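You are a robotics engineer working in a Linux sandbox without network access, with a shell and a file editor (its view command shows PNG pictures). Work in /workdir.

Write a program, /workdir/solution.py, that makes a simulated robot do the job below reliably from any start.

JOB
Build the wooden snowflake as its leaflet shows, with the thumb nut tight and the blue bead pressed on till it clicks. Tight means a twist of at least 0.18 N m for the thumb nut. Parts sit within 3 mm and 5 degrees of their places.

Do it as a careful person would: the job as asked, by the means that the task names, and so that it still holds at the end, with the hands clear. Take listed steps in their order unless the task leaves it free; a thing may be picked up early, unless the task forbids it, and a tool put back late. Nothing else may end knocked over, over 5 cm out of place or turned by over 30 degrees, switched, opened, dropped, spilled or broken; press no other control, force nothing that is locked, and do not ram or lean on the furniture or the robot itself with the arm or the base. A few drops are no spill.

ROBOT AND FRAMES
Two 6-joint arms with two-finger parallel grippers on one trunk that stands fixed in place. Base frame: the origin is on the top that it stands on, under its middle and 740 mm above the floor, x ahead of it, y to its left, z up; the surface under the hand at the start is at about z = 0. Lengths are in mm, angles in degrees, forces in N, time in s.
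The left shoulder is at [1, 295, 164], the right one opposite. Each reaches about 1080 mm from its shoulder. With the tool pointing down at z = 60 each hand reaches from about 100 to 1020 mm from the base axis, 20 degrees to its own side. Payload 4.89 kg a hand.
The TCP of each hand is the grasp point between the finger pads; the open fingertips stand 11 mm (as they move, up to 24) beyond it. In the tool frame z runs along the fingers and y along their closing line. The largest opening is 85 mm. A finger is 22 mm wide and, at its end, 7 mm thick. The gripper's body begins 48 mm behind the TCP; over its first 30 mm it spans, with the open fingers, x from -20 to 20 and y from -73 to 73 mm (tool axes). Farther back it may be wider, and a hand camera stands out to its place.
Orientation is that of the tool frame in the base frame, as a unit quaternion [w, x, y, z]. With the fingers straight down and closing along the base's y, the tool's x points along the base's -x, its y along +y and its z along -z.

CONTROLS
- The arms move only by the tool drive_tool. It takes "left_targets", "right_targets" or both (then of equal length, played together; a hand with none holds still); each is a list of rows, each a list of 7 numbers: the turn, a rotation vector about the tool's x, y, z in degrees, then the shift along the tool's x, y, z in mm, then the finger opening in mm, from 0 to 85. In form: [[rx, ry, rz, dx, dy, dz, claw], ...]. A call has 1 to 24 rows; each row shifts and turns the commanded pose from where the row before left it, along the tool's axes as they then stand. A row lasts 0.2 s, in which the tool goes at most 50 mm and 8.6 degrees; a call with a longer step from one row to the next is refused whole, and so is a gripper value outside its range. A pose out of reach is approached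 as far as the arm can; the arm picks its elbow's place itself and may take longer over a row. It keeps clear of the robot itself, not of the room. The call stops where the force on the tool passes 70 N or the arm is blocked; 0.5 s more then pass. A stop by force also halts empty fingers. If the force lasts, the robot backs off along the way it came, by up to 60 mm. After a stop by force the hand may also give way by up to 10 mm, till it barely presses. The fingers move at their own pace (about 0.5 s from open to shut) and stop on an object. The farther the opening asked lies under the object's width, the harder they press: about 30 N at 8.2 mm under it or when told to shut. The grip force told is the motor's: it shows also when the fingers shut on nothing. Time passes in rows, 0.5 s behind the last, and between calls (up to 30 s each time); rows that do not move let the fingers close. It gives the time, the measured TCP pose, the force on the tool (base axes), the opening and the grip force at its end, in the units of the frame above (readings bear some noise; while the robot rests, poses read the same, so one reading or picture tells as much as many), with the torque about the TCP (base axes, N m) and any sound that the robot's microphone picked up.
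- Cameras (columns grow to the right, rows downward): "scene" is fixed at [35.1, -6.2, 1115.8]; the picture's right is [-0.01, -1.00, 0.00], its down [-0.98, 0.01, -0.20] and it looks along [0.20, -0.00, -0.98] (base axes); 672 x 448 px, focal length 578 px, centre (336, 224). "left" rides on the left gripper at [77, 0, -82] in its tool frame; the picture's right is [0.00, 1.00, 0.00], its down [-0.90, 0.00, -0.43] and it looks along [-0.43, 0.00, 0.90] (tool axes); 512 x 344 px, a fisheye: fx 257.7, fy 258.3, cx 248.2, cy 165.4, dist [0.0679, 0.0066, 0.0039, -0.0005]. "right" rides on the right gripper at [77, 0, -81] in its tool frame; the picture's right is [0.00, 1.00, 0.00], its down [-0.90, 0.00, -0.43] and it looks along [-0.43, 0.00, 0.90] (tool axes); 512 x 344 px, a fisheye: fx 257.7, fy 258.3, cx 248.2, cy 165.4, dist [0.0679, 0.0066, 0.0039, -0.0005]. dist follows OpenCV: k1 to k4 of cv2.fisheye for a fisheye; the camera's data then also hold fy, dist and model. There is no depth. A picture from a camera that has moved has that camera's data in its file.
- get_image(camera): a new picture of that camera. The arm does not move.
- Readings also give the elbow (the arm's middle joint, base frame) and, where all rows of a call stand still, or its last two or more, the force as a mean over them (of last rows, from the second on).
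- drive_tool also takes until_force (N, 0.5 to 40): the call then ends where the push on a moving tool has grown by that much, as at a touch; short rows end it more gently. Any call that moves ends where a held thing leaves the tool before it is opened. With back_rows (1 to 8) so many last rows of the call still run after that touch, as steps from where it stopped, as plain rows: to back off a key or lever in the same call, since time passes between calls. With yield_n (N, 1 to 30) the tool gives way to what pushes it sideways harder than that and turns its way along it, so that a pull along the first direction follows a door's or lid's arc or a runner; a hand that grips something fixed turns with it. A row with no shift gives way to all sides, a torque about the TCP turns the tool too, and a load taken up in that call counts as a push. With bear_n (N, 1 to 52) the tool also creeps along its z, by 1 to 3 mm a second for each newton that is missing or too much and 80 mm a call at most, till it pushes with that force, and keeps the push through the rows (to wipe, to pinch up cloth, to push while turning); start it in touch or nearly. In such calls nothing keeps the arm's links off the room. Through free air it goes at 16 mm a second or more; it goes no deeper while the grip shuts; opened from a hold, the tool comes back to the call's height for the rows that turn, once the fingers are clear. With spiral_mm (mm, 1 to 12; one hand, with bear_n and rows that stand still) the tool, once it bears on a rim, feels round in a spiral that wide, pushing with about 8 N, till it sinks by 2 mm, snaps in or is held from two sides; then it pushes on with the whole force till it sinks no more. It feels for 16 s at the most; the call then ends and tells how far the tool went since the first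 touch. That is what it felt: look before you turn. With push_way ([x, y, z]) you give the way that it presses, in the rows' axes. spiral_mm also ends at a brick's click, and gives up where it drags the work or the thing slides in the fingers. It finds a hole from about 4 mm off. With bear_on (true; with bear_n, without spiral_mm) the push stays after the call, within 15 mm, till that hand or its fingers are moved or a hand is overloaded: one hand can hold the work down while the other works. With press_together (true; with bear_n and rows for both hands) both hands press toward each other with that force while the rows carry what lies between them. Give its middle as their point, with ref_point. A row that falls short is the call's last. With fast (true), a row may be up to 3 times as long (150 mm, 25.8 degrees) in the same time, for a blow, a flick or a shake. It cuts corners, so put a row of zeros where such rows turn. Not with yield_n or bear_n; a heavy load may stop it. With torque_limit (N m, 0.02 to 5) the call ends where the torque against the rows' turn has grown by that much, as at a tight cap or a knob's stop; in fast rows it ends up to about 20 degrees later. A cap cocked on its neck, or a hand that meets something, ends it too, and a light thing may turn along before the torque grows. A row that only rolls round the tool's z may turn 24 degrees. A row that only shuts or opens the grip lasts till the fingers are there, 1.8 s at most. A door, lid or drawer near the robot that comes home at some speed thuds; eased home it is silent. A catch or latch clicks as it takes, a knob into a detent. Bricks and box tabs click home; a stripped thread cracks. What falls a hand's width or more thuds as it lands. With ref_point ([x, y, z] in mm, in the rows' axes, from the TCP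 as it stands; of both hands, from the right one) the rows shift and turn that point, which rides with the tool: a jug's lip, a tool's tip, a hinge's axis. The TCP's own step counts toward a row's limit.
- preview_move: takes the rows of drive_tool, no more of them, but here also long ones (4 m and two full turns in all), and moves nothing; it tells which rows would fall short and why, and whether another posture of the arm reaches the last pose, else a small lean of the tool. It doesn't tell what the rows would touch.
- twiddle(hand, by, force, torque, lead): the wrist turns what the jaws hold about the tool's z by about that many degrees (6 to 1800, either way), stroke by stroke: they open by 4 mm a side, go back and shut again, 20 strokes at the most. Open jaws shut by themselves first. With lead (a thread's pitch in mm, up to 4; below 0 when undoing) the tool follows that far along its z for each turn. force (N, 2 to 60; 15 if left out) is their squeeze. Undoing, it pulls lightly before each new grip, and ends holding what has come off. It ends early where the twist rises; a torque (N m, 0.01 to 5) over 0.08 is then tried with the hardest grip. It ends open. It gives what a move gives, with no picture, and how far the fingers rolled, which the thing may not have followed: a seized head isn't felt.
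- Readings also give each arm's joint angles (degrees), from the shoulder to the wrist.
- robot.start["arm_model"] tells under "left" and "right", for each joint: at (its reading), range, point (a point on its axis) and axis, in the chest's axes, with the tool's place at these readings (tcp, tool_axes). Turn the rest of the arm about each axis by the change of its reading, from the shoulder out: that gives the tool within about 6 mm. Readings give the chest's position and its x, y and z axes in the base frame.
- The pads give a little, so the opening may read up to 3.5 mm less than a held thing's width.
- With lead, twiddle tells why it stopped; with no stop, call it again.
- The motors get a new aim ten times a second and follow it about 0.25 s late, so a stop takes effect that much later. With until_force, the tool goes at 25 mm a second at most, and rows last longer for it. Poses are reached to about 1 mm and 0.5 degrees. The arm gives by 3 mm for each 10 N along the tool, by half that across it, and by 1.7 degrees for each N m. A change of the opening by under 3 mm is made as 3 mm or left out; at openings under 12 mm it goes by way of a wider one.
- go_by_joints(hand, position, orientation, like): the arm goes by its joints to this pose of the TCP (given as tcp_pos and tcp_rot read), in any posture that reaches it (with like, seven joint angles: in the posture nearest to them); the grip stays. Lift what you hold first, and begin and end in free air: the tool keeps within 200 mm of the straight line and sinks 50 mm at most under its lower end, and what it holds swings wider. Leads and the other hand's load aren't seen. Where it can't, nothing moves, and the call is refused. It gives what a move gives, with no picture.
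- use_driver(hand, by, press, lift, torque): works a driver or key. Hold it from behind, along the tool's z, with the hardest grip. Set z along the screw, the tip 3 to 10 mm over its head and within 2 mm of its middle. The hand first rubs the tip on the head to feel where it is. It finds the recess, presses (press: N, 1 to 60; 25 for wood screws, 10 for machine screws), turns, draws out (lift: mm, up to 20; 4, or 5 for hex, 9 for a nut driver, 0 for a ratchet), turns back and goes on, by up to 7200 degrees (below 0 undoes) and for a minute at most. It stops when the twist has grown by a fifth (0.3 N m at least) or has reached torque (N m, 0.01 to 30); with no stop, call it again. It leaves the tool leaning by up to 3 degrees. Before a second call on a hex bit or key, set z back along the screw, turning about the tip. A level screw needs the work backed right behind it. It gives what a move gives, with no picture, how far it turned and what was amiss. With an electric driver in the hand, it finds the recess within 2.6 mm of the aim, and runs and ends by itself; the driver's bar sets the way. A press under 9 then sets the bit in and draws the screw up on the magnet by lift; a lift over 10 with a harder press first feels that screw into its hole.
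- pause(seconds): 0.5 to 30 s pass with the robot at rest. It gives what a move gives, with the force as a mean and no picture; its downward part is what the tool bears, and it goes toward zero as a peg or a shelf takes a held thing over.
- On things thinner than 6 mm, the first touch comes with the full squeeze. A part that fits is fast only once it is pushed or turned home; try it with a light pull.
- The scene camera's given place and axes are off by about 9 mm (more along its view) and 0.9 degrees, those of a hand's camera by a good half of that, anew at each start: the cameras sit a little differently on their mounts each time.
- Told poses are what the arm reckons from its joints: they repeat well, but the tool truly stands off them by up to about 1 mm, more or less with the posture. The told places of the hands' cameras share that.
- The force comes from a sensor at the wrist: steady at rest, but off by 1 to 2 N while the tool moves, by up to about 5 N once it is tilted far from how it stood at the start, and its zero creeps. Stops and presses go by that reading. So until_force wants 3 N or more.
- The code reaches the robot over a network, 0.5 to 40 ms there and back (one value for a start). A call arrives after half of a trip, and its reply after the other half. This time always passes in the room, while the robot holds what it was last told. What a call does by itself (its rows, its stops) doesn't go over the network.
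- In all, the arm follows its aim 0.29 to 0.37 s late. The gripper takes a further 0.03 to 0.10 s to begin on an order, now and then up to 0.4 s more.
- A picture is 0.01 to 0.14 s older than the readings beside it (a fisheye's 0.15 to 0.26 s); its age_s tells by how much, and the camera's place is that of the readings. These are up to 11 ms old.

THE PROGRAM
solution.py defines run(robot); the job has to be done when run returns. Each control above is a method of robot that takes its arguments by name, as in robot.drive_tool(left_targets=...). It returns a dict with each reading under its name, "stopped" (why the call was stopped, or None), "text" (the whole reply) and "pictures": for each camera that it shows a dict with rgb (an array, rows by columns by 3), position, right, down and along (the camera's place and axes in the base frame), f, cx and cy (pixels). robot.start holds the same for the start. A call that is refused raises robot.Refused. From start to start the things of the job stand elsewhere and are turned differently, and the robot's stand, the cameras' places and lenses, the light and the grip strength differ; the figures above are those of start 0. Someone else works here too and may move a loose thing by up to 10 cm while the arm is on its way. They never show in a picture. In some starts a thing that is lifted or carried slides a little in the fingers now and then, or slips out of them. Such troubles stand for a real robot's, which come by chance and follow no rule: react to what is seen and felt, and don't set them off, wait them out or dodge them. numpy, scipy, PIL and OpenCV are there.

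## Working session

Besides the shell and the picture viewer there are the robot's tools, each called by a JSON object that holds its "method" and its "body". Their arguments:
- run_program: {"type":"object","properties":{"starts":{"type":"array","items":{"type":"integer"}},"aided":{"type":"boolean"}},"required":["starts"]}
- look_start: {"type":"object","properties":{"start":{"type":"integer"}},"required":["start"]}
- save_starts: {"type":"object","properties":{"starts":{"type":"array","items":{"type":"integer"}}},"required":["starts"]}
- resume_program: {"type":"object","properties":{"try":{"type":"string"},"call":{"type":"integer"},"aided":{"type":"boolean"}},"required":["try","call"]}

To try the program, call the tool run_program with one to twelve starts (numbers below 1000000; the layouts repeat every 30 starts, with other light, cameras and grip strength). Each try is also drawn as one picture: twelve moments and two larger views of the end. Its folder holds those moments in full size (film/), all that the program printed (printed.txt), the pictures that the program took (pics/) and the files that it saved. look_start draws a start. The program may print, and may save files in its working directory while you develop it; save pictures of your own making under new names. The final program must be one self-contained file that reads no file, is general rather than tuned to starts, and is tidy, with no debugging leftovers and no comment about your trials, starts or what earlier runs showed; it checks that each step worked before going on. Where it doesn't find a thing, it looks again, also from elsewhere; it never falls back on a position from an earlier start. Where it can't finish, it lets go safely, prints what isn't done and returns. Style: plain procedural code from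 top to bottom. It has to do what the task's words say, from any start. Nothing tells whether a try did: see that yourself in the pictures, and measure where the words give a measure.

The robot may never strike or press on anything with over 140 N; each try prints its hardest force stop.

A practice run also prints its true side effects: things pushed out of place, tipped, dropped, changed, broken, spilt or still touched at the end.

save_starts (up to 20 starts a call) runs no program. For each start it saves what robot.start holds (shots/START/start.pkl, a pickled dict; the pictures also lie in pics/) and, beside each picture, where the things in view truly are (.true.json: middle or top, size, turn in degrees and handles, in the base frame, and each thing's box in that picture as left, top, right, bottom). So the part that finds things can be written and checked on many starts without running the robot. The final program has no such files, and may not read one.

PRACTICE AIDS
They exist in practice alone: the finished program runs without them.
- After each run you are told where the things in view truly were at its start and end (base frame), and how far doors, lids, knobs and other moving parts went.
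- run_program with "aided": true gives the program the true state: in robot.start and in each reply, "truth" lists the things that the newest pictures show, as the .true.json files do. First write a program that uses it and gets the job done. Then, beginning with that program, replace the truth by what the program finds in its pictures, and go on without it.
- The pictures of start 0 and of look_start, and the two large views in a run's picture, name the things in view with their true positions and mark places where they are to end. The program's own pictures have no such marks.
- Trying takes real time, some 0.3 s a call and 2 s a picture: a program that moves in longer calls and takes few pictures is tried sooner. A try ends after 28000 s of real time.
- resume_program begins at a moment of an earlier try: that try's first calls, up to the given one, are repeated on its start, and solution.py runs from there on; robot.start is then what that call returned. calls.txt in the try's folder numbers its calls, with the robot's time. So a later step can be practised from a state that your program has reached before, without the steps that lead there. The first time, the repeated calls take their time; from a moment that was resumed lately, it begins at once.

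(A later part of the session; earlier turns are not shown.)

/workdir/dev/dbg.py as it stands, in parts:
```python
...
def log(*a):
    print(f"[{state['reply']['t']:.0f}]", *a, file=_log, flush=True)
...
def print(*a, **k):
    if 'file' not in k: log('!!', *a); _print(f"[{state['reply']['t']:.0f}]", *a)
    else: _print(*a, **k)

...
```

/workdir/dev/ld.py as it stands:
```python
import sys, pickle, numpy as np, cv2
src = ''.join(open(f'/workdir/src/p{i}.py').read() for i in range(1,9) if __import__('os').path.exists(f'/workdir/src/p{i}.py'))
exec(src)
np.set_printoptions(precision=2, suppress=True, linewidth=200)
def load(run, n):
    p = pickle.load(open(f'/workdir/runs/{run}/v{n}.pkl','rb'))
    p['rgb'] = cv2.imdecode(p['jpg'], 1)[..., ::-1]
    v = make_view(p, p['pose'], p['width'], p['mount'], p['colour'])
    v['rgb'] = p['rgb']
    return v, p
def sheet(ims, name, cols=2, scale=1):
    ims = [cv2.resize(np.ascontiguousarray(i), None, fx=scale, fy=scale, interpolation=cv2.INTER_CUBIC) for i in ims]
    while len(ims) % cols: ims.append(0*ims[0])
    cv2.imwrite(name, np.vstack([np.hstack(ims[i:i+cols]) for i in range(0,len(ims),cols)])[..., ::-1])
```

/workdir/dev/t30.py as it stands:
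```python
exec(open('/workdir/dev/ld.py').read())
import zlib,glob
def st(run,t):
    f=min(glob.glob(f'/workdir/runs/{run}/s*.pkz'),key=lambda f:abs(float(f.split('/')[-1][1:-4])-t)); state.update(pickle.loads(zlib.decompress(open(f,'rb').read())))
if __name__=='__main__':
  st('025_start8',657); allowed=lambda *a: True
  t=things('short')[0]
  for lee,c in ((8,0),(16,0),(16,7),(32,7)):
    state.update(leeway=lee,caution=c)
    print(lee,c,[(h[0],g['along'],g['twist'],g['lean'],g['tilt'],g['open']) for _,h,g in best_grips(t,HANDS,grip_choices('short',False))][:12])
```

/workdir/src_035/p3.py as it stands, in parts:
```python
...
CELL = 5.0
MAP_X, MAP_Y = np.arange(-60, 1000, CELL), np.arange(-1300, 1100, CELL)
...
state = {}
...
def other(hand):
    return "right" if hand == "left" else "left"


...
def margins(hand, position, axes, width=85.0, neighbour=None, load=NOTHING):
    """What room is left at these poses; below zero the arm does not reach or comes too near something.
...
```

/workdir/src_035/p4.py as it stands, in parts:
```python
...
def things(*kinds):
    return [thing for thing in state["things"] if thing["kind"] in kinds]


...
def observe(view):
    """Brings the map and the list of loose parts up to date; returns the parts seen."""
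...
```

View /workdir/runs/036_start41/film.png

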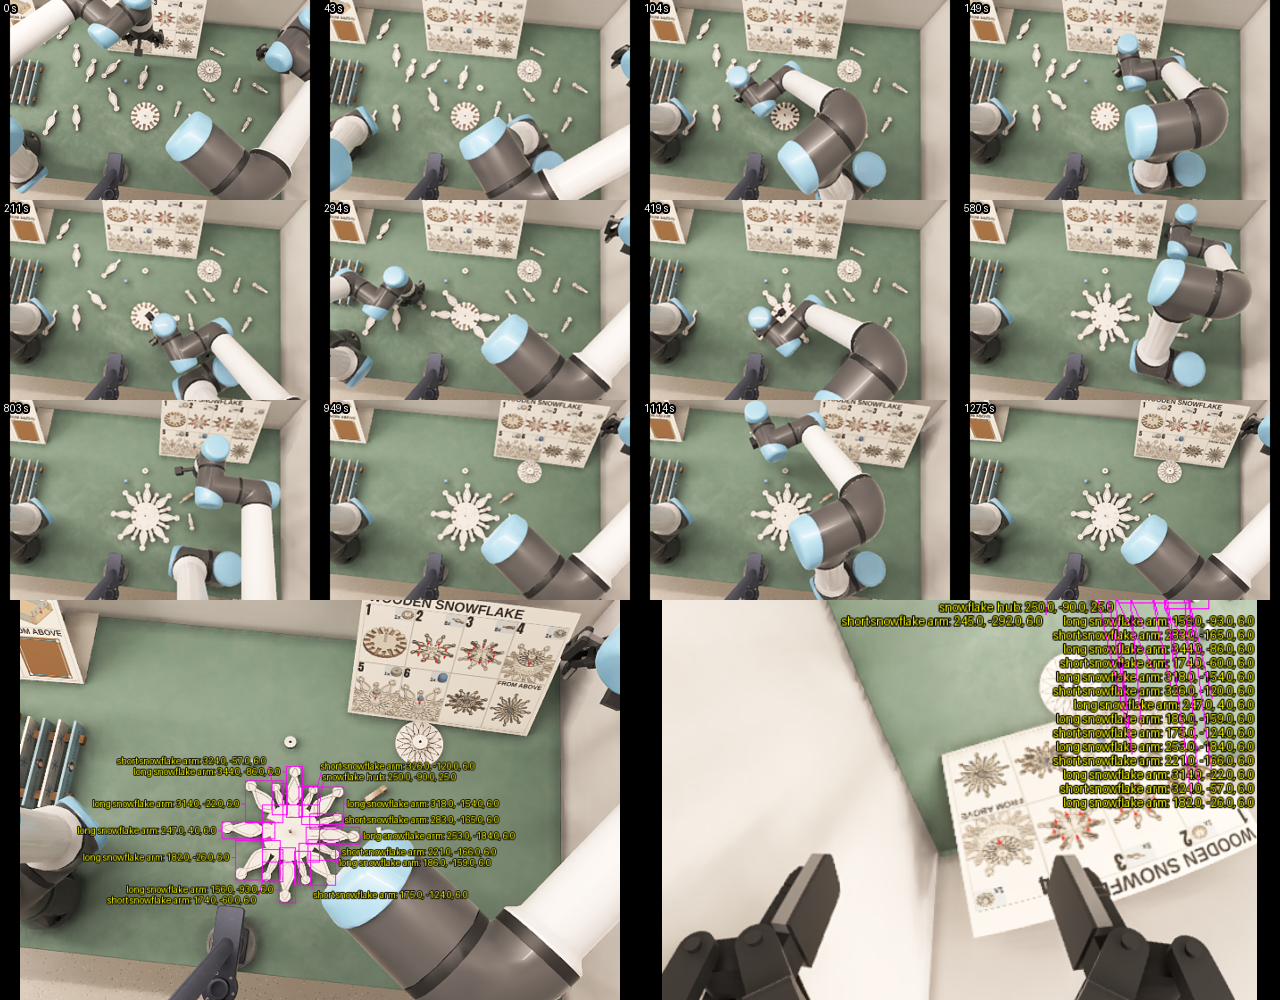

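```bash
cd /workdir; cat > dev/t38.py <<'EOF'
__name__='x'; exec(open('/workdir/dev/t30.py').read())
for f in sorted(glob.glob('/workdir/runs/036_start41/s*.pkz')):
    t=float(f.split('/')[-1][1:-4]); st('036_start41',t); r=state['room']
    print(t,r['back'],r['right'],r['leaflets'],(r['clutter']==0).sum(),[tuple(t['pose'].round()) for t in things('short') if t['pose'][1]>-150])
EOF
python dev/t38.py; cat dev/sh.py; python dev/sh.py 036_start41 71 72 73 74 75 76 77 78 81; grep -n "obs" runs/036_start41/log.txt | awk -F'list' '{print $1, $2}' | cut -c1-120 | sed -n 12,70p
```

```text
37.2 752.5 -692.5 [(np.float64(517.5), np.float64(-1302.5), np.float64(-692.5)), (np.float64(552.5), np.float64(-297.5), np.float64(152.5)), (np.float64(517.5), np.float64(422.5), np.float64(1097.5))] 1174 []
68.9 752.5 -692.5 [(np.float64(517.5), np.float64(-1302.5), np.float64(-692.5)), (np.float64(552.5), np.float64(-297.5), np.float64(152.5)), (np.float64(517.5), np.float64(422.5), np.float64(1097.5))] 1174 []
89.8 742.5 -687.5 [(np.float64(507.5), np.float64(-1302.5), np.float64(-687.5)), (np.float64(547.5), np.float64(-297.5), np.float64(137.5)), (np.float64(507.5), np.float64(422.5), np.float64(1097.5))] 1250 []
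197.2 742.5 -687.5 [(np.float64(507.5), np.float64(-1302.5), np.float64(-687.5)), (np.float64(547.5), np.float64(-297.5), np.float64(127.5)), (np.float64(507.5), np.float64(422.5), np.float64(1097.5))] 1250 [(np.float64(541.0), np.float64(17.0), np.float64(87.0))]
222.8 742.5 -687.5 [(np.float64(507.5), np.float64(-1302.5), np.float64(-687.5)), (np.float64(547.5), np.float64(-297.5), np.float64(127.5)), (np.float64(507.5), np.float64(422.5), np.float64(1097.5))] 1250 [(np.float64(541.0), np.float64(17.0), np.float64(87.0))]
248.7 742.5 -687.5 [(np.float64(507.5), np.float64(-1302.5), np.float64(-687.5)), (np.float64(547.5), np.float64(-297.5), np.float64(127.5)), (np.float64(507.5), np.float64(422.5), np.float64(1097.5))] 1250 [(np.float64(541.0), np.float64(17.0), np.float64(87.0))]
279.5 742.5 -687.5 [(np.float64(507.5), np.float64(-1302.5), np.float64(-687.5)), (np.float64(547.5), np.float64(-297.5), np.float64(127.5)), (np.float64(507.5), np.float64(422.5), np.float64(1097.5))] 1234 [(np.float64(541.0), np.float64(17.0), np.float64(87.0))]
339.1 742.5 -687.5 [(np.float64(507.5), np.float64(-1302.5), np.float64(-687.5)), (np.float64(547.5), np.float64(-297.5), np.float64(127.5)), (np.float64(507.5), np.float64(422.5), np.float64(1097.5))] 1234 [(np.float64(541.0), np.float64(17.0), np.float64(87.0))]
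367.8 742.5 -687.5 [(np.float64(507.5), np.float64(-1302.5), np.float64(-687.5)), (np.float64(547.5), np.float64(-297.5), np.float64(127.5)), (np.float64(507.5), np.float64(422.5), np.float64(1097.5))] 1399 [(np.float64(541.0), np.float64(17.0), np.float64(87.0))]
423.4 742.5 -687.5 [(np.float64(507.5), np.float64(-1302.5), np.float64(-687.5)), (np.float64(547.5), np.float64(-297.5), np.float64(127.5)), (np.float64(507.5), np.float64(422.5), np.float64(1097.5))] 1381 [(np.float64(541.0), np.float64(17.0), np.float64(87.0))]
482.1 742.5 -687.5 [(np.float64(507.5), np.float64(-1302.5), np.float64(-687.5)), (np.float64(547.5), np.float64(-297.5), np.float64(127.5)), (np.float64(507.5), np.float64(422.5), np.float64(1097.5))] 1455 [(np.float64(541.0), np.float64(17.0), np.float64(87.0))]
506.4 742.5 -687.5 [(np.float64(507.5), np.float64(-1302.5), np.float64(-687.5)), (np.float64(547.5), np.float64(-297.5), np.float64(127.5)), (np.float64(507.5), np.float64(422.5), np.float64(1097.5))] 1442 [(np.float64(541.0), np.float64(17.0), np.float64(87.0))]
532.5 742.5 -687.5 [(np.float64(507.5), np.float64(-1302.5), np.float64(-687.5)), (np.float64(550.5), np.float64(-297.5), np.float64(127.5)), (np.float64(507.5), np.float64(422.5), np.float64(1097.5))] 1442 [(np.float64(541.0), np.float64(17.0), np.float64(87.0))]
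569.0 742.5 -687.5 [(np.float64(507.5), np.float64(-1302.5), np.float64(-687.5)), (np.float64(550.5), np.float64(-297.5), np.float64(127.5)), (np.float64(507.5), np.float64(422.5), np.float64(1097.5))] 1442 [(np.float64(541.0), np.float64(17.0), np.float64(87.0))]
599.0 742.5 -687.5 [(np.float64(507.5), np.float64(-1302.5), np.float64(-687.5)), (np.float64(550.5), np.float64(-297.5), np.float64(127.5)), (np.float64(507.5), np.float64(422.5), np.float64(1097.5))] 1442 [(np.float64(541.0), np.float64(17.0), np.float64(87.0))]
627.8 742.5 -687.5 [(np.float64(507.5), np.float64(-1302.5), np.float64(-687.5)), (np.float64(550.5), np.float64(-297.5), np.float64(127.5)), (np.float64(507.5), np.float64(422.5), np.float64(1097.5))] 1442 [(np.float64(541.0), np.float64(17.0), np.float64(87.0))]
662.1 742.5 -687.5 [(np.float64(507.5), np.float64(-1302.5), np.float64(-687.5)), (np.float64(550.5), np.float64(-297.5), np.float64(127.5)), (np.float64(507.5), np.float64(422.5), np.float64(1097.5))] 1442 [(np.float64(541.0), np.float64(17.0), np.float64(87.0))]
exec(open('/workdir/dev/ld.py').read())
run=sys.argv[1]; ns=list(map(int,sys.argv[2:]))
ims=[]
for n in ns:
    im=load(run,n)[0]['rgb'].copy(); cv2.putText(im,str(n),(4,16),0,0.5,(255,0,0),1); ims.append(im)
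sheet(ims,'/workdir/pics/a.png',3 if len(ns)>4 else 2,1 if len(ns)>4 else 1.4)
16:[69] obs 8 left [244. -31. 163.] seen hs   bchllllllllnsssssss
17:[69] obs 9 left [ 299. -103.  188.] seen hls   bchllllllllnsssssss
18:[69] obs 10 right [301. -13. 228.] seen hlss   bchllllllllnsssssss
19:[69] obs 11 right [ 230. -158.  164.] seen h   bchllllllllnsssssss
20:[69] obs 12 right [153. -90. 228.] seen hllsnb   bchllllllllnsssssss
21:[69] obs 13 right [185. -90. 164.] seen hs   bchllllllllnsssssss
22:[69] obs 14 right [266. -39. 190.] seen hlsn   bchllllllllnsssssss
24:[90] obs 15 right [ 325. -533.  312.] seen ss   bchllllllllnssssssss
33:[100] obs 16 right [259.  38. 180.] seen lllb   bchllllllllnssssssss
36:[117] obs 17 right [ 244. -216.  180.] seen sssnb   bchllllllllnsssssssss
39:[135] obs 18 right [374. -49. 181.] seen llnb   bchllllllllnsssssssss
42:[154] obs 19 right [ 341. -175.  180.] seen ln   bchllllllllnsssssssss
45:[172] obs 20 right [383. 197. 180.] seen llb   bchllllllllnsssssssss
52:[187] obs 21 right [ 253. -133.  133.] seen    bchlllllllnsssssssss
56:[201] obs 23 right [ 498. -134.  180.] seen lsnb   bchlllllllnsssssssss
62:[212] obs 24 right [ 223. -124.  131.] seen s   bchllllllnsssssssss
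66:[228] obs 26 right [448. 259. 179.] seen l   bchllllllnsssssssss
73:[240] obs 27 right [274. -58. 131.] seen n   bchlllllnsssssssss
77:[253] obs 29 right [495.  57. 178.] seen lb   bchlllllnsssssssss
78:[256] obs 30 right [498.  42. 219.] seen lb   bchlllllnsssssssss
80:[260] obs 31 right [535. 145. 181.] seen lb   bchlllllnsssssssss
86:[272] obs 32 right [244. -51. 131.] seen    bchllllnsssssssss
91:[290] obs 34 left [337. 170. 179.] seen llnb   bchllllnsssssssss
98:[302] obs 35 left [205. -95. 132.] seen    bchlllnsssssssss
104:[320] obs 37 left [192. 141. 178.] seen l   bchllllnsssssssss
110:[332] obs 38 left [203. -95. 132.] seen    bchlllnsssssssss
114:[346] obs 40 left [164. 203. 179.] seen ll   bchlllnsssssssss
121:[359] obs 41 left [297. -85. 131.] seen    bchllnsssssssss
125:[373] obs 43 left [609. 361. 163.] seen l   bchllnsssssssss
128:[399] obs 44 right [585. 277. 178.] seen lb   bchllnsssssssss
135:[414] obs 45 right [216. -65. 131.] seen    bchlnsssssssss
139:[433] obs 47 left [245. 308. 171.] seen l   bchlnsssssssss
142:[455] obs 48 left [292. 172. 178.] seen l   bchlnsssssssss
149:[470] obs 49 left [ 287. -119.  130.] seen n   bchnsssssssss
153:[486] obs 51 left [ 320. -315.  178.] seen ss   bchnsssssssss
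160:[498] obs 52 left [314. -58. 132.] seen    bchnssssssss
164:[513] obs 54 left [ 415. -333.  179.] seen sss   bchnssssssss
171:[524] obs 55 left [ 281. -154.  132.] seen    bchnsssssss
175:[544] obs 57 right [ 403. -641.  180.] seen ss   bchnsssssss
183:[560] obs 58 right [ 191. -123.  131.] seen    bchnssssss
187:[574] obs 60 right [ 566. -439.  180.] seen sc   bchnssssss
195:[591] obs 61 right [ 228. -154.  133.] seen    bchnsssss
199:[603] obs 63 right [ 486. -512.  180.] seen sc   bchnsssss
206:[617] obs 64 right [ 310. -112.  134.] seen nb   bchnssss
210:[632] obs 66 right [ 211. -508.  181.] seen s   bchnssss
218:[650] obs 67 right [187. -72. 132.] seen    bchnsss
222:[668] obs 69 right [ 217. -418.  188.] seen s   bchnsss
225:[689] obs 70 right [ 343. -260.  180.] seen ss   bchnsss
230:[709] obs 71 right [473.  16. 175.] seen    bchnss
231:[713] obs 72 right [596. -21. 218.] seen nb   bchns
233:[725] obs 73 left [579.  71. 212.] seen n   bchns
234:[735] obs 74 left [506. -40. 212.] seen b   bchns
237:[742] obs 75 left [335. -31. 286.] seen scn   bchns
238:[746] obs 76 left [469. 170. 338.] seen nb   bchns
239:[756] obs 77 right [614. -51. 215.] seen n   bchns
241:[765] obs 78 right [509.  39. 214.] seen n   bchns
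244:[777] obs 79 left [341. 630. 279.] seen    bchns
245:[781] obs 80 left [244. 706. 328.] seen    bchns
246:[790] obs 81 right [619.   7. 214.] seen nb   bchns
```

View /workdir/pics/a.png

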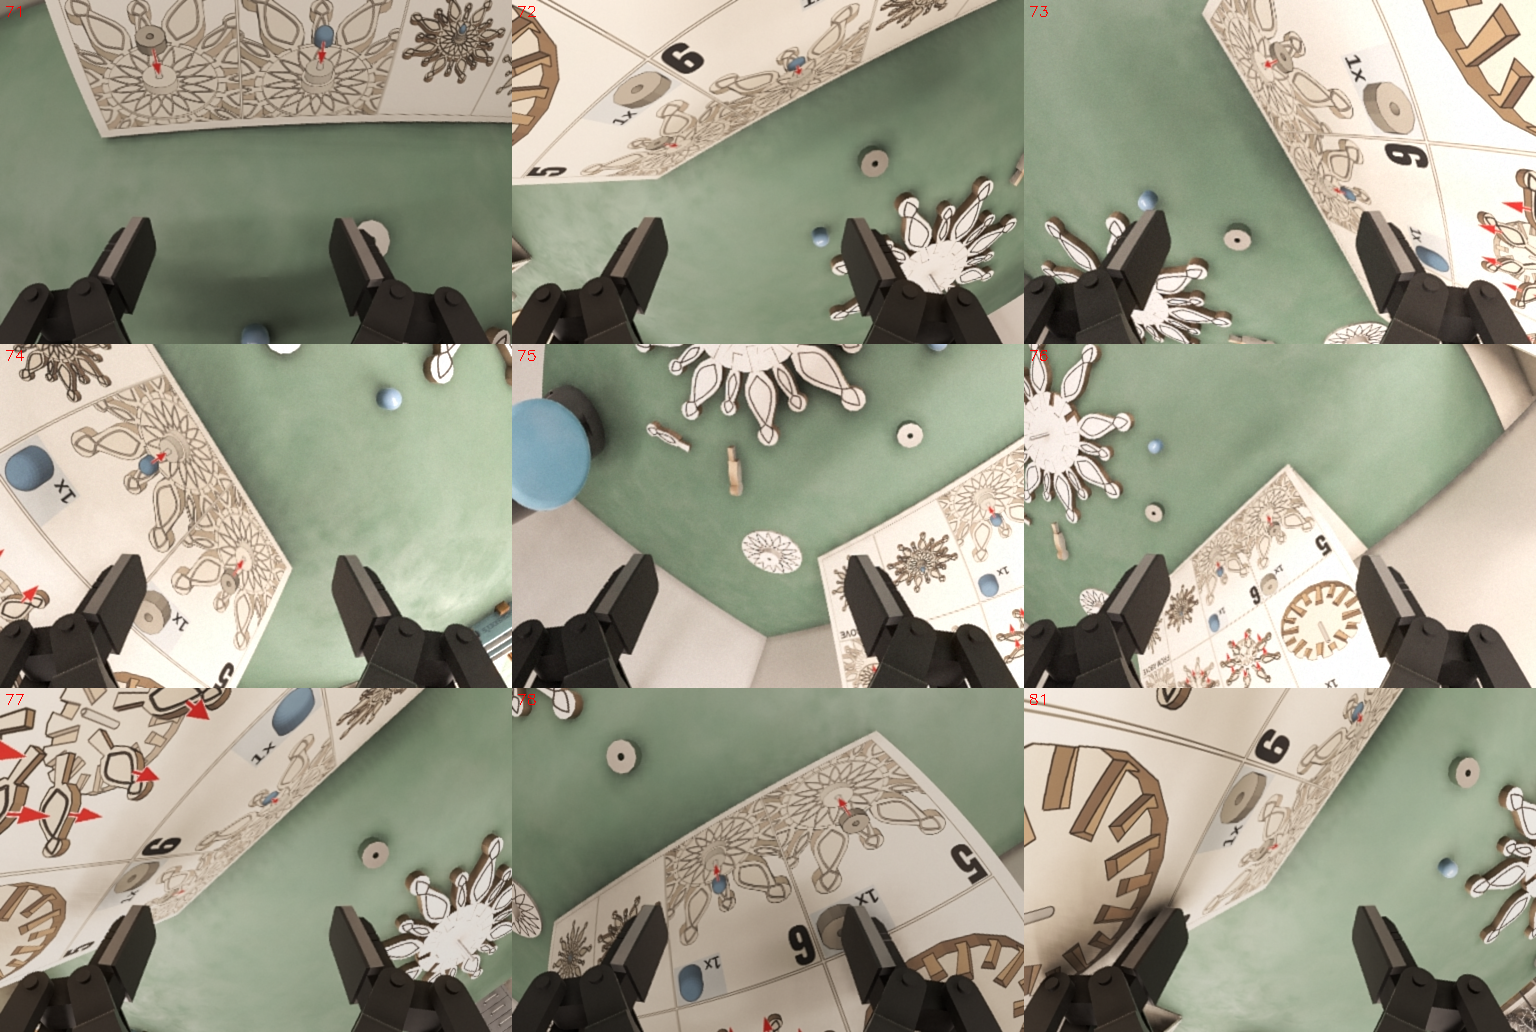

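```bash
cd /workdir; cat dev/ld.py; cat > dev/t39.py <<'EOF'
__name__='x'; exec(open('/workdir/dev/t30.py').read())
import re
st('036_start41',662)
hands={int(m[1]):m[2] for m in re.finditer(r'obs (\d+) (\w+)',open('/workdir/runs/036_start41/log.txt').read())}
ims=[]
for n in [69,70,71,72,73,74,75,76,77,78,79,80,81,82,83,84,85,86]:
    v,p=load('036_start41',n); v['hand']=hands[n]; state['aim'][hands[n]]=v['pose']; state['aim'][other(hands[n])]=state['parking'][other(hands[n])]
    m=margins(hands[n],*v['pose'],85.0)
    observe(v); r=state['room']
    print(n,v['pose'][0].round(),m.round(),r['back'],[tuple(float(x) for x in l) for l in r['leaflets']])
    if n in (70,72,76,78,81,84):
        im=np.dstack([state['mat']*200,state['seen']*90,(r['clutter']==0)*255]).astype(np.uint8)[::-1,::-1]; cv2.putText(im:=im.copy(),str(n),(4,16),0,0.5,(255,255,255),1); ims.append(im)
sheet(ims,'/workdir/pics/a.png',3,1)
EOF
python dev/t39.py
```

```text
import sys, pickle, numpy as np, cv2
src = ''.join(open(f'/workdir/src/p{i}.py').read() for i in range(1,9) if __import__('os').path.exists(f'/workdir/src/p{i}.py'))
exec(src)
np.set_printoptions(precision=2, suppress=True, linewidth=200)
def load(run, n):
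    p = pickle.load(open(f'/workdir/runs/{run}/v{n}.pkl','rb'))
    p['rgb'] = cv2.imdecode(p['jpg'], 1)[..., ::-1]
    v = make_view(p, p['pose'], p['width'], p['mount'], p['colour'])
    v['rgb'] = p['rgb']
    return v, p
def sheet(ims, name, cols=2, scale=1):
    ims = [cv2.resize(np.ascontiguousarray(i), None, fx=scale, fy=scale, interpolation=cv2.INTER_CUBIC) for i in ims]
    while len(ims) % cols: ims.append(0*ims[0])
    cv2.imwrite(name, np.vstack([np.hstack(ims[i:i+cols]) for i in range(0,len(ims),cols)])[..., ::-1])
69 [ 206. -421.   80.] [108.  78.  29. 172.  71.] 742.5 [(507.5, -1302.5, -687.5), (550.5, -297.5, 127.5), (507.5, 422.5, 1097.5)]
70 [ 350. -337.  103.] [175.  61.  91. 127.  80.] 742.5 [(507.5, -1302.5, -687.5), (550.5, -297.5, 127.5), (507.5, 422.5, 1097.5)]
71 [465.  20.  67.] [ 87. 131. 208. 122.  65.] 742.5 [(507.5, -1302.5, -687.5), (550.5, -297.5, 127.5), (507.5, 422.5, 1097.5)]
72 [532.  21. 140.] [ 29. 209. 259. 155.  80.] 742.5 [(507.5, -1302.5, -687.5), (550.5, -297.5, 127.5), (507.5, 422.5, 1097.5)]
73 [540.  12. 135.] [ 26. 265. 259. 151.  80.] 742.5 [(507.5, -1302.5, -687.5), (550.5, -297.5, 127.5), (507.5, 422.5, 1097.5)]
74 [544.  20. 136.] [ 22. 263. 259. 150.  80.] 742.5 [(507.5, -1302.5, -687.5), (550.5, -297.5, 127.5), (507.5, 422.5, 1097.5)]
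75 [ 372. -115.  236.] [181. 215. 250. 142.  80.] 742.5 [(507.5, -1302.5, -687.5), (550.5, -297.5, 127.5), (507.5, 422.5, 1097.5)]
76 [517. 118. 261.] [115. 257. 258. 142.  80.] 742.5 [(507.5, -1302.5, -687.5), (550.5, -297.5, 127.5), (507.5, 422.5, 1097.5)]
77 [562.   6. 138.] [ 13. 260. 259. 152.  80.] 742.5 [(507.5, -1302.5, -687.5), (550.5, -297.5, 127.5), (507.5, 422.5, 1097.5)]
78 [574.  -1. 137.] [ 10. 290. 259. 150.  80.] 742.5 [(507.5, -1302.5, -687.5), (550.5, -297.5, 127.5), (507.5, 422.5, 1097.5)]
79 [316. 540. 232.] [ 58.  34. 134. 146.  80.] 742.5 [(507.5, -1302.5, -687.5), (550.5, -297.5, 127.5), (507.5, 422.5, 1097.5)]
80 [284. 627. 273.] [ 31.  98. 140. 125.  80.] 962.5 [(737.5, -1302.5, 577.5), (727.5, 607.5, 1097.5)]
81 [584.  76. 136.] [ 53. 255. 259. 150.  80.] 962.5 [(737.5, -1302.5, 577.5), (727.5, 607.5, 1097.5)]
82 [593.  66. 141.] [ 58. 255. 259. 152.  80.] 962.5 [(737.5, -1302.5, 577.5), (727.5, 607.5, 1097.5)]
83 [ 368. -285.  218.] [187. 128. 156. 141.  80.] 962.5 [(737.5, -1302.5, 577.5), (727.5, 607.5, 1097.5)]
84 [542. -60. 138.] [ 55. 245. 254. 146.  80.] 962.5 [(742.5, -1302.5, 577.5), (727.5, 607.5, 1097.5)]
85 [534. -47. 137.] [ 82. 246. 255. 148.  80.] 962.5 [(742.5, -1302.5, 577.5), (727.5, 607.5, 1097.5)]
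86 [ 665. -172.  206.] [122.  71. 255. 139.  80.] 962.5 [(742.5, -1302.5, 577.5), (727.5, 607.5, 1097.5)]
```

View /workdir/pics/a.png

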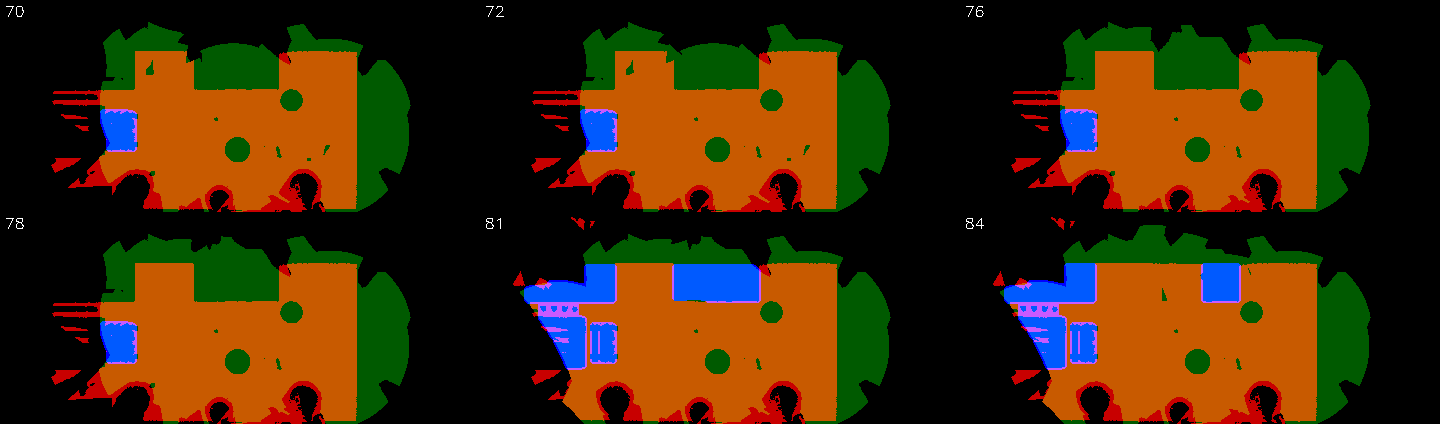

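```bash
cd /workdir; python dev/sh.py 036_start41 79 80 17 16; cat > dev/t40.py <<'EOF'
__name__='x'; exec(open('/workdir/dev/t30.py').read())
import os
def est(matl):
    mat = ndimage.binary_opening(matl, np.ones((6, 2)))
    depth = np.where(mat, MAP_X[:, None], MAP_X[0]).max(0)
    a=ndimage.median_filter(depth, 9).max() + CELL / 2, MAP_Y[mat.any(0)][0] - CELL / 2
    lab,n=ndimage.label(mat); mat=lab==1+np.argmax(np.bincount(lab[lab>0])[1:])
    depth = np.where(mat, MAP_X[:, None], MAP_X[0]).max(0)
    return a+(ndimage.median_filter(depth, 9).max() + CELL / 2, MAP_Y[mat.any(0)][0] - CELL / 2)
for run in sorted(os.listdir('/workdir/runs')):
    if run[:3] not in ('021','025','036'): continue
    fs=sorted(glob.glob(f'/workdir/runs/{run}/s*.pkz')); out=[]
    for f in fs[:1]+fs[2:4]+fs[-1:]:
        s=pickle.loads(zlib.decompress(open(f,'rb').read())); out.append(tuple(int(x) for x in est(s['mat'])))
    print(run,out,[tuple(int(x) for x in l) for l in s['room']['leaflets'] if l[1]>-1300])
EOF
python dev/t40.py
```

```text
021_start10 [(732, -992, 732, -992), (742, -987, 742, -987), (742, -987, 742, -987), (742, -987, 742, -987)] [(547, -587, -167), (507, 122, 1097)]
021_start12 [(742, -677, 742, -677), (742, -687, 742, -687), (742, -687, 742, -687), (742, -687, 742, -687)] [(537, -312, 112), (507, 422, 1097)]
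021_start13 [(752, -787, 752, -787), (737, -787, 737, -787), (737, -787, 737, -787), (737, -787, 737, -787)] [(545, -397, 27), (502, 322, 1097)]
021_start14 [(747, -587, 747, -587), (742, -587, 742, -587), (742, -587, 742, -587), (742, -587, 742, -587)] [(547, -197, 227), (547, 522, 1097)]
021_start15 [(742, -587, 742, -587), (737, -582, 737, -582), (737, -582, 737, -582), (742, -587, 742, -587)] [(550, -182, 242), (547, 522, 1097)]
021_start16 [(742, -582, 742, -582), (742, -587, 742, -587), (742, -587, 742, -587), (742, -587, 742, -587)] [(550, -187, 232), (547, 522, 1097)]
021_start17 [(747, -787, 747, -787), (742, -787, 742, -787), (742, -787, 742, -787), (742, -787, 742, -787)] [(547, -397, 27), (507, 322, 1097)]
021_start18 [(747, -537, 747, -537), (742, -532, 742, -532), (742, -532, 742, -532), (742, -537, 742, -537)] [(550, -147, 277), (547, 572, 1097)]
021_start19 [(737, -682, 737, -682), (737, -682, 737, -682), (737, -682, 737, -682), (742, -687, 742, -687)] [(547, -297, 127), (507, 422, 1097)]
021_start20 [(737, -542, 737, -542), (742, -532, 742, -532), (742, -532, 742, -532), (742, -537, 742, -537)] [(547, -147, 277), (547, 572, 1097)]
025_start10 [(732, -992, 732, -992), (737, -987, 737, -987), (737, -987, 737, -987), (742, -987, 742, -987)] [(547, -587, -167), (507, 122, 1097)]
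025_start13 [(752, -787, 752, -787), (737, -787, 737, -787), (737, -787, 737, -787), (742, -787, 742, -787)] [(547, -397, 27), (517, 322, 1097)]
025_start18 [(747, -537, 747, -537), (742, -532, 742, -532), (742, -532, 742, -532), (742, -537, 742, -537)] [(547, -147, 277), (547, 572, 1097)]
025_start21 [(692, -577, 692, -577), (692, -587, 692, -587), (692, -587, 692, -587), (692, -587, 692, -587)] [(497, -192, 227), (492, 527, 1097)]
025_start22 [(747, -582, 747, -582), (737, -587, 737, -587), (737, -587, 737, -587), (742, -587, 742, -587)] [(550, -182, 242), (542, 522, 1097)]
025_start23 [(737, -587, 737, -587), (737, -587, 737, -587), (737, -587, 737, -587), (742, -587, 742, -587)] [(547, -197, 227), (542, 522, 1097)]
025_start24 [(742, -792, 742, -792), (737, -787, 737, -787), (737, -787, 737, -787), (742, -787, 742, -787)] [(547, -397, 27), (507, 322, 1097)]
025_start25 [(737, -592, 737, -592), (737, -587, 737, -587), (737, -587, 737, -587), (742, -587, 742, -587)] [(522, -157, 257), (547, 522, 1097)]
025_start26 [(737, -582, 737, -582), (737, -587, 737, -587), (737, -587, 737, -587), (742, -587, 742, -587)] [(550, -197, 227), (546, 522, 1097)]
025_start7 [(752, -647, 752, -647), (742, -637, 742, -637), (742, -637, 742, -637), (742, -637, 742, -637)] [(550, -247, 177), (547, 472, 1097)]
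025_start8 [(732, -587, 732, -587), (742, -587, 742, -587), (742, -587, 742, -587), (742, -587, 742, -587)] [(550, -197, 227), (546, 522, 1097)]
025_start9 [(752, -687, 752, -687), (742, -687, 742, -687), (742, -687, 742, -687), (742, -687, 742, -687)] [(537, -307, 112), (547, 422, 1007)]
036_start27 [(737, -587, 737, -587), (737, -582, 737, -582), (737, -582, 737, -582), (742, -582, 742, -582)] [(550, -197, 227), (547, 522, 1097)]
036_start28 [(677, -587, 677, -587), (692, -587, 692, -587), (692, -587, 692, -587), (692, -587, 692, -587)] [(492, -187, 227), (497, 522, 1097)]
036_start29 [(742, -597, 742, -597), (737, -587, 737, -587), (737, -587, 737, -587), (742, -587, 742, -587)] [(527, -182, 177), (547, 522, 1097)]
036_start30 [(742, -537, 742, -537), (742, -537, 742, -537), (742, -537, 742, -537), (742, -537, 742, -537)] [(537, -112, 312), (547, 572, 1097)]
036_start31 [(742, -792, 742, -792), (737, -787, 737, -787), (737, -787, 737, -787), (742, -787, 742, -787)] [(542, -337, 87), (507, 322, 1097)]
036_start32 [(752, -587, 752, -587), (742, -587, 742, -587), (742, -587, 742, -587), (742, -587, 742, -587)] [(549, -222, 192), (547, 522, 1097)]
036_start33 [(742, -537, 742, -537), (737, -532, 737, -532), (737, -532, 737, -532), (742, -537, 742, -537)] [(550, -142, 277), (547, 572, 1097)]
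036_start34 [(697, -527, 697, -527), (692, -532, 692, -532), (692, -532, 692, -532), (692, -532, 692, -532)] [(497, -147, 277), (497, 572, 1097)]
036_start35 [(747, -587, 747, -587), (737, -587, 737, -587), (737, -587, 737, -587), (742, -587, 742, -587)] [(547, -197, 227), (542, 522, 1047)]
036_start36 [(737, -612, 737, -612), (737, -587, 737, -587), (737, -587, 737, -587), (737, -587, 737, -587)] [(545, -197, 227), (542, 522, 1097)]
036_start38 [(752, -592, 752, -592), (742, -587, 742, -587), (742, -587, 742, -587), (742, -587, 742, -587)] [(547, -197, 227), (546, 522, 1097)]
036_start41 [(752, -692, 752, -692), (742, -687, 742, -687), (742, -687, 742, -687), (742, -687, 742, -687)] [(550, -297, 127), (507, 422, 1097)]
```

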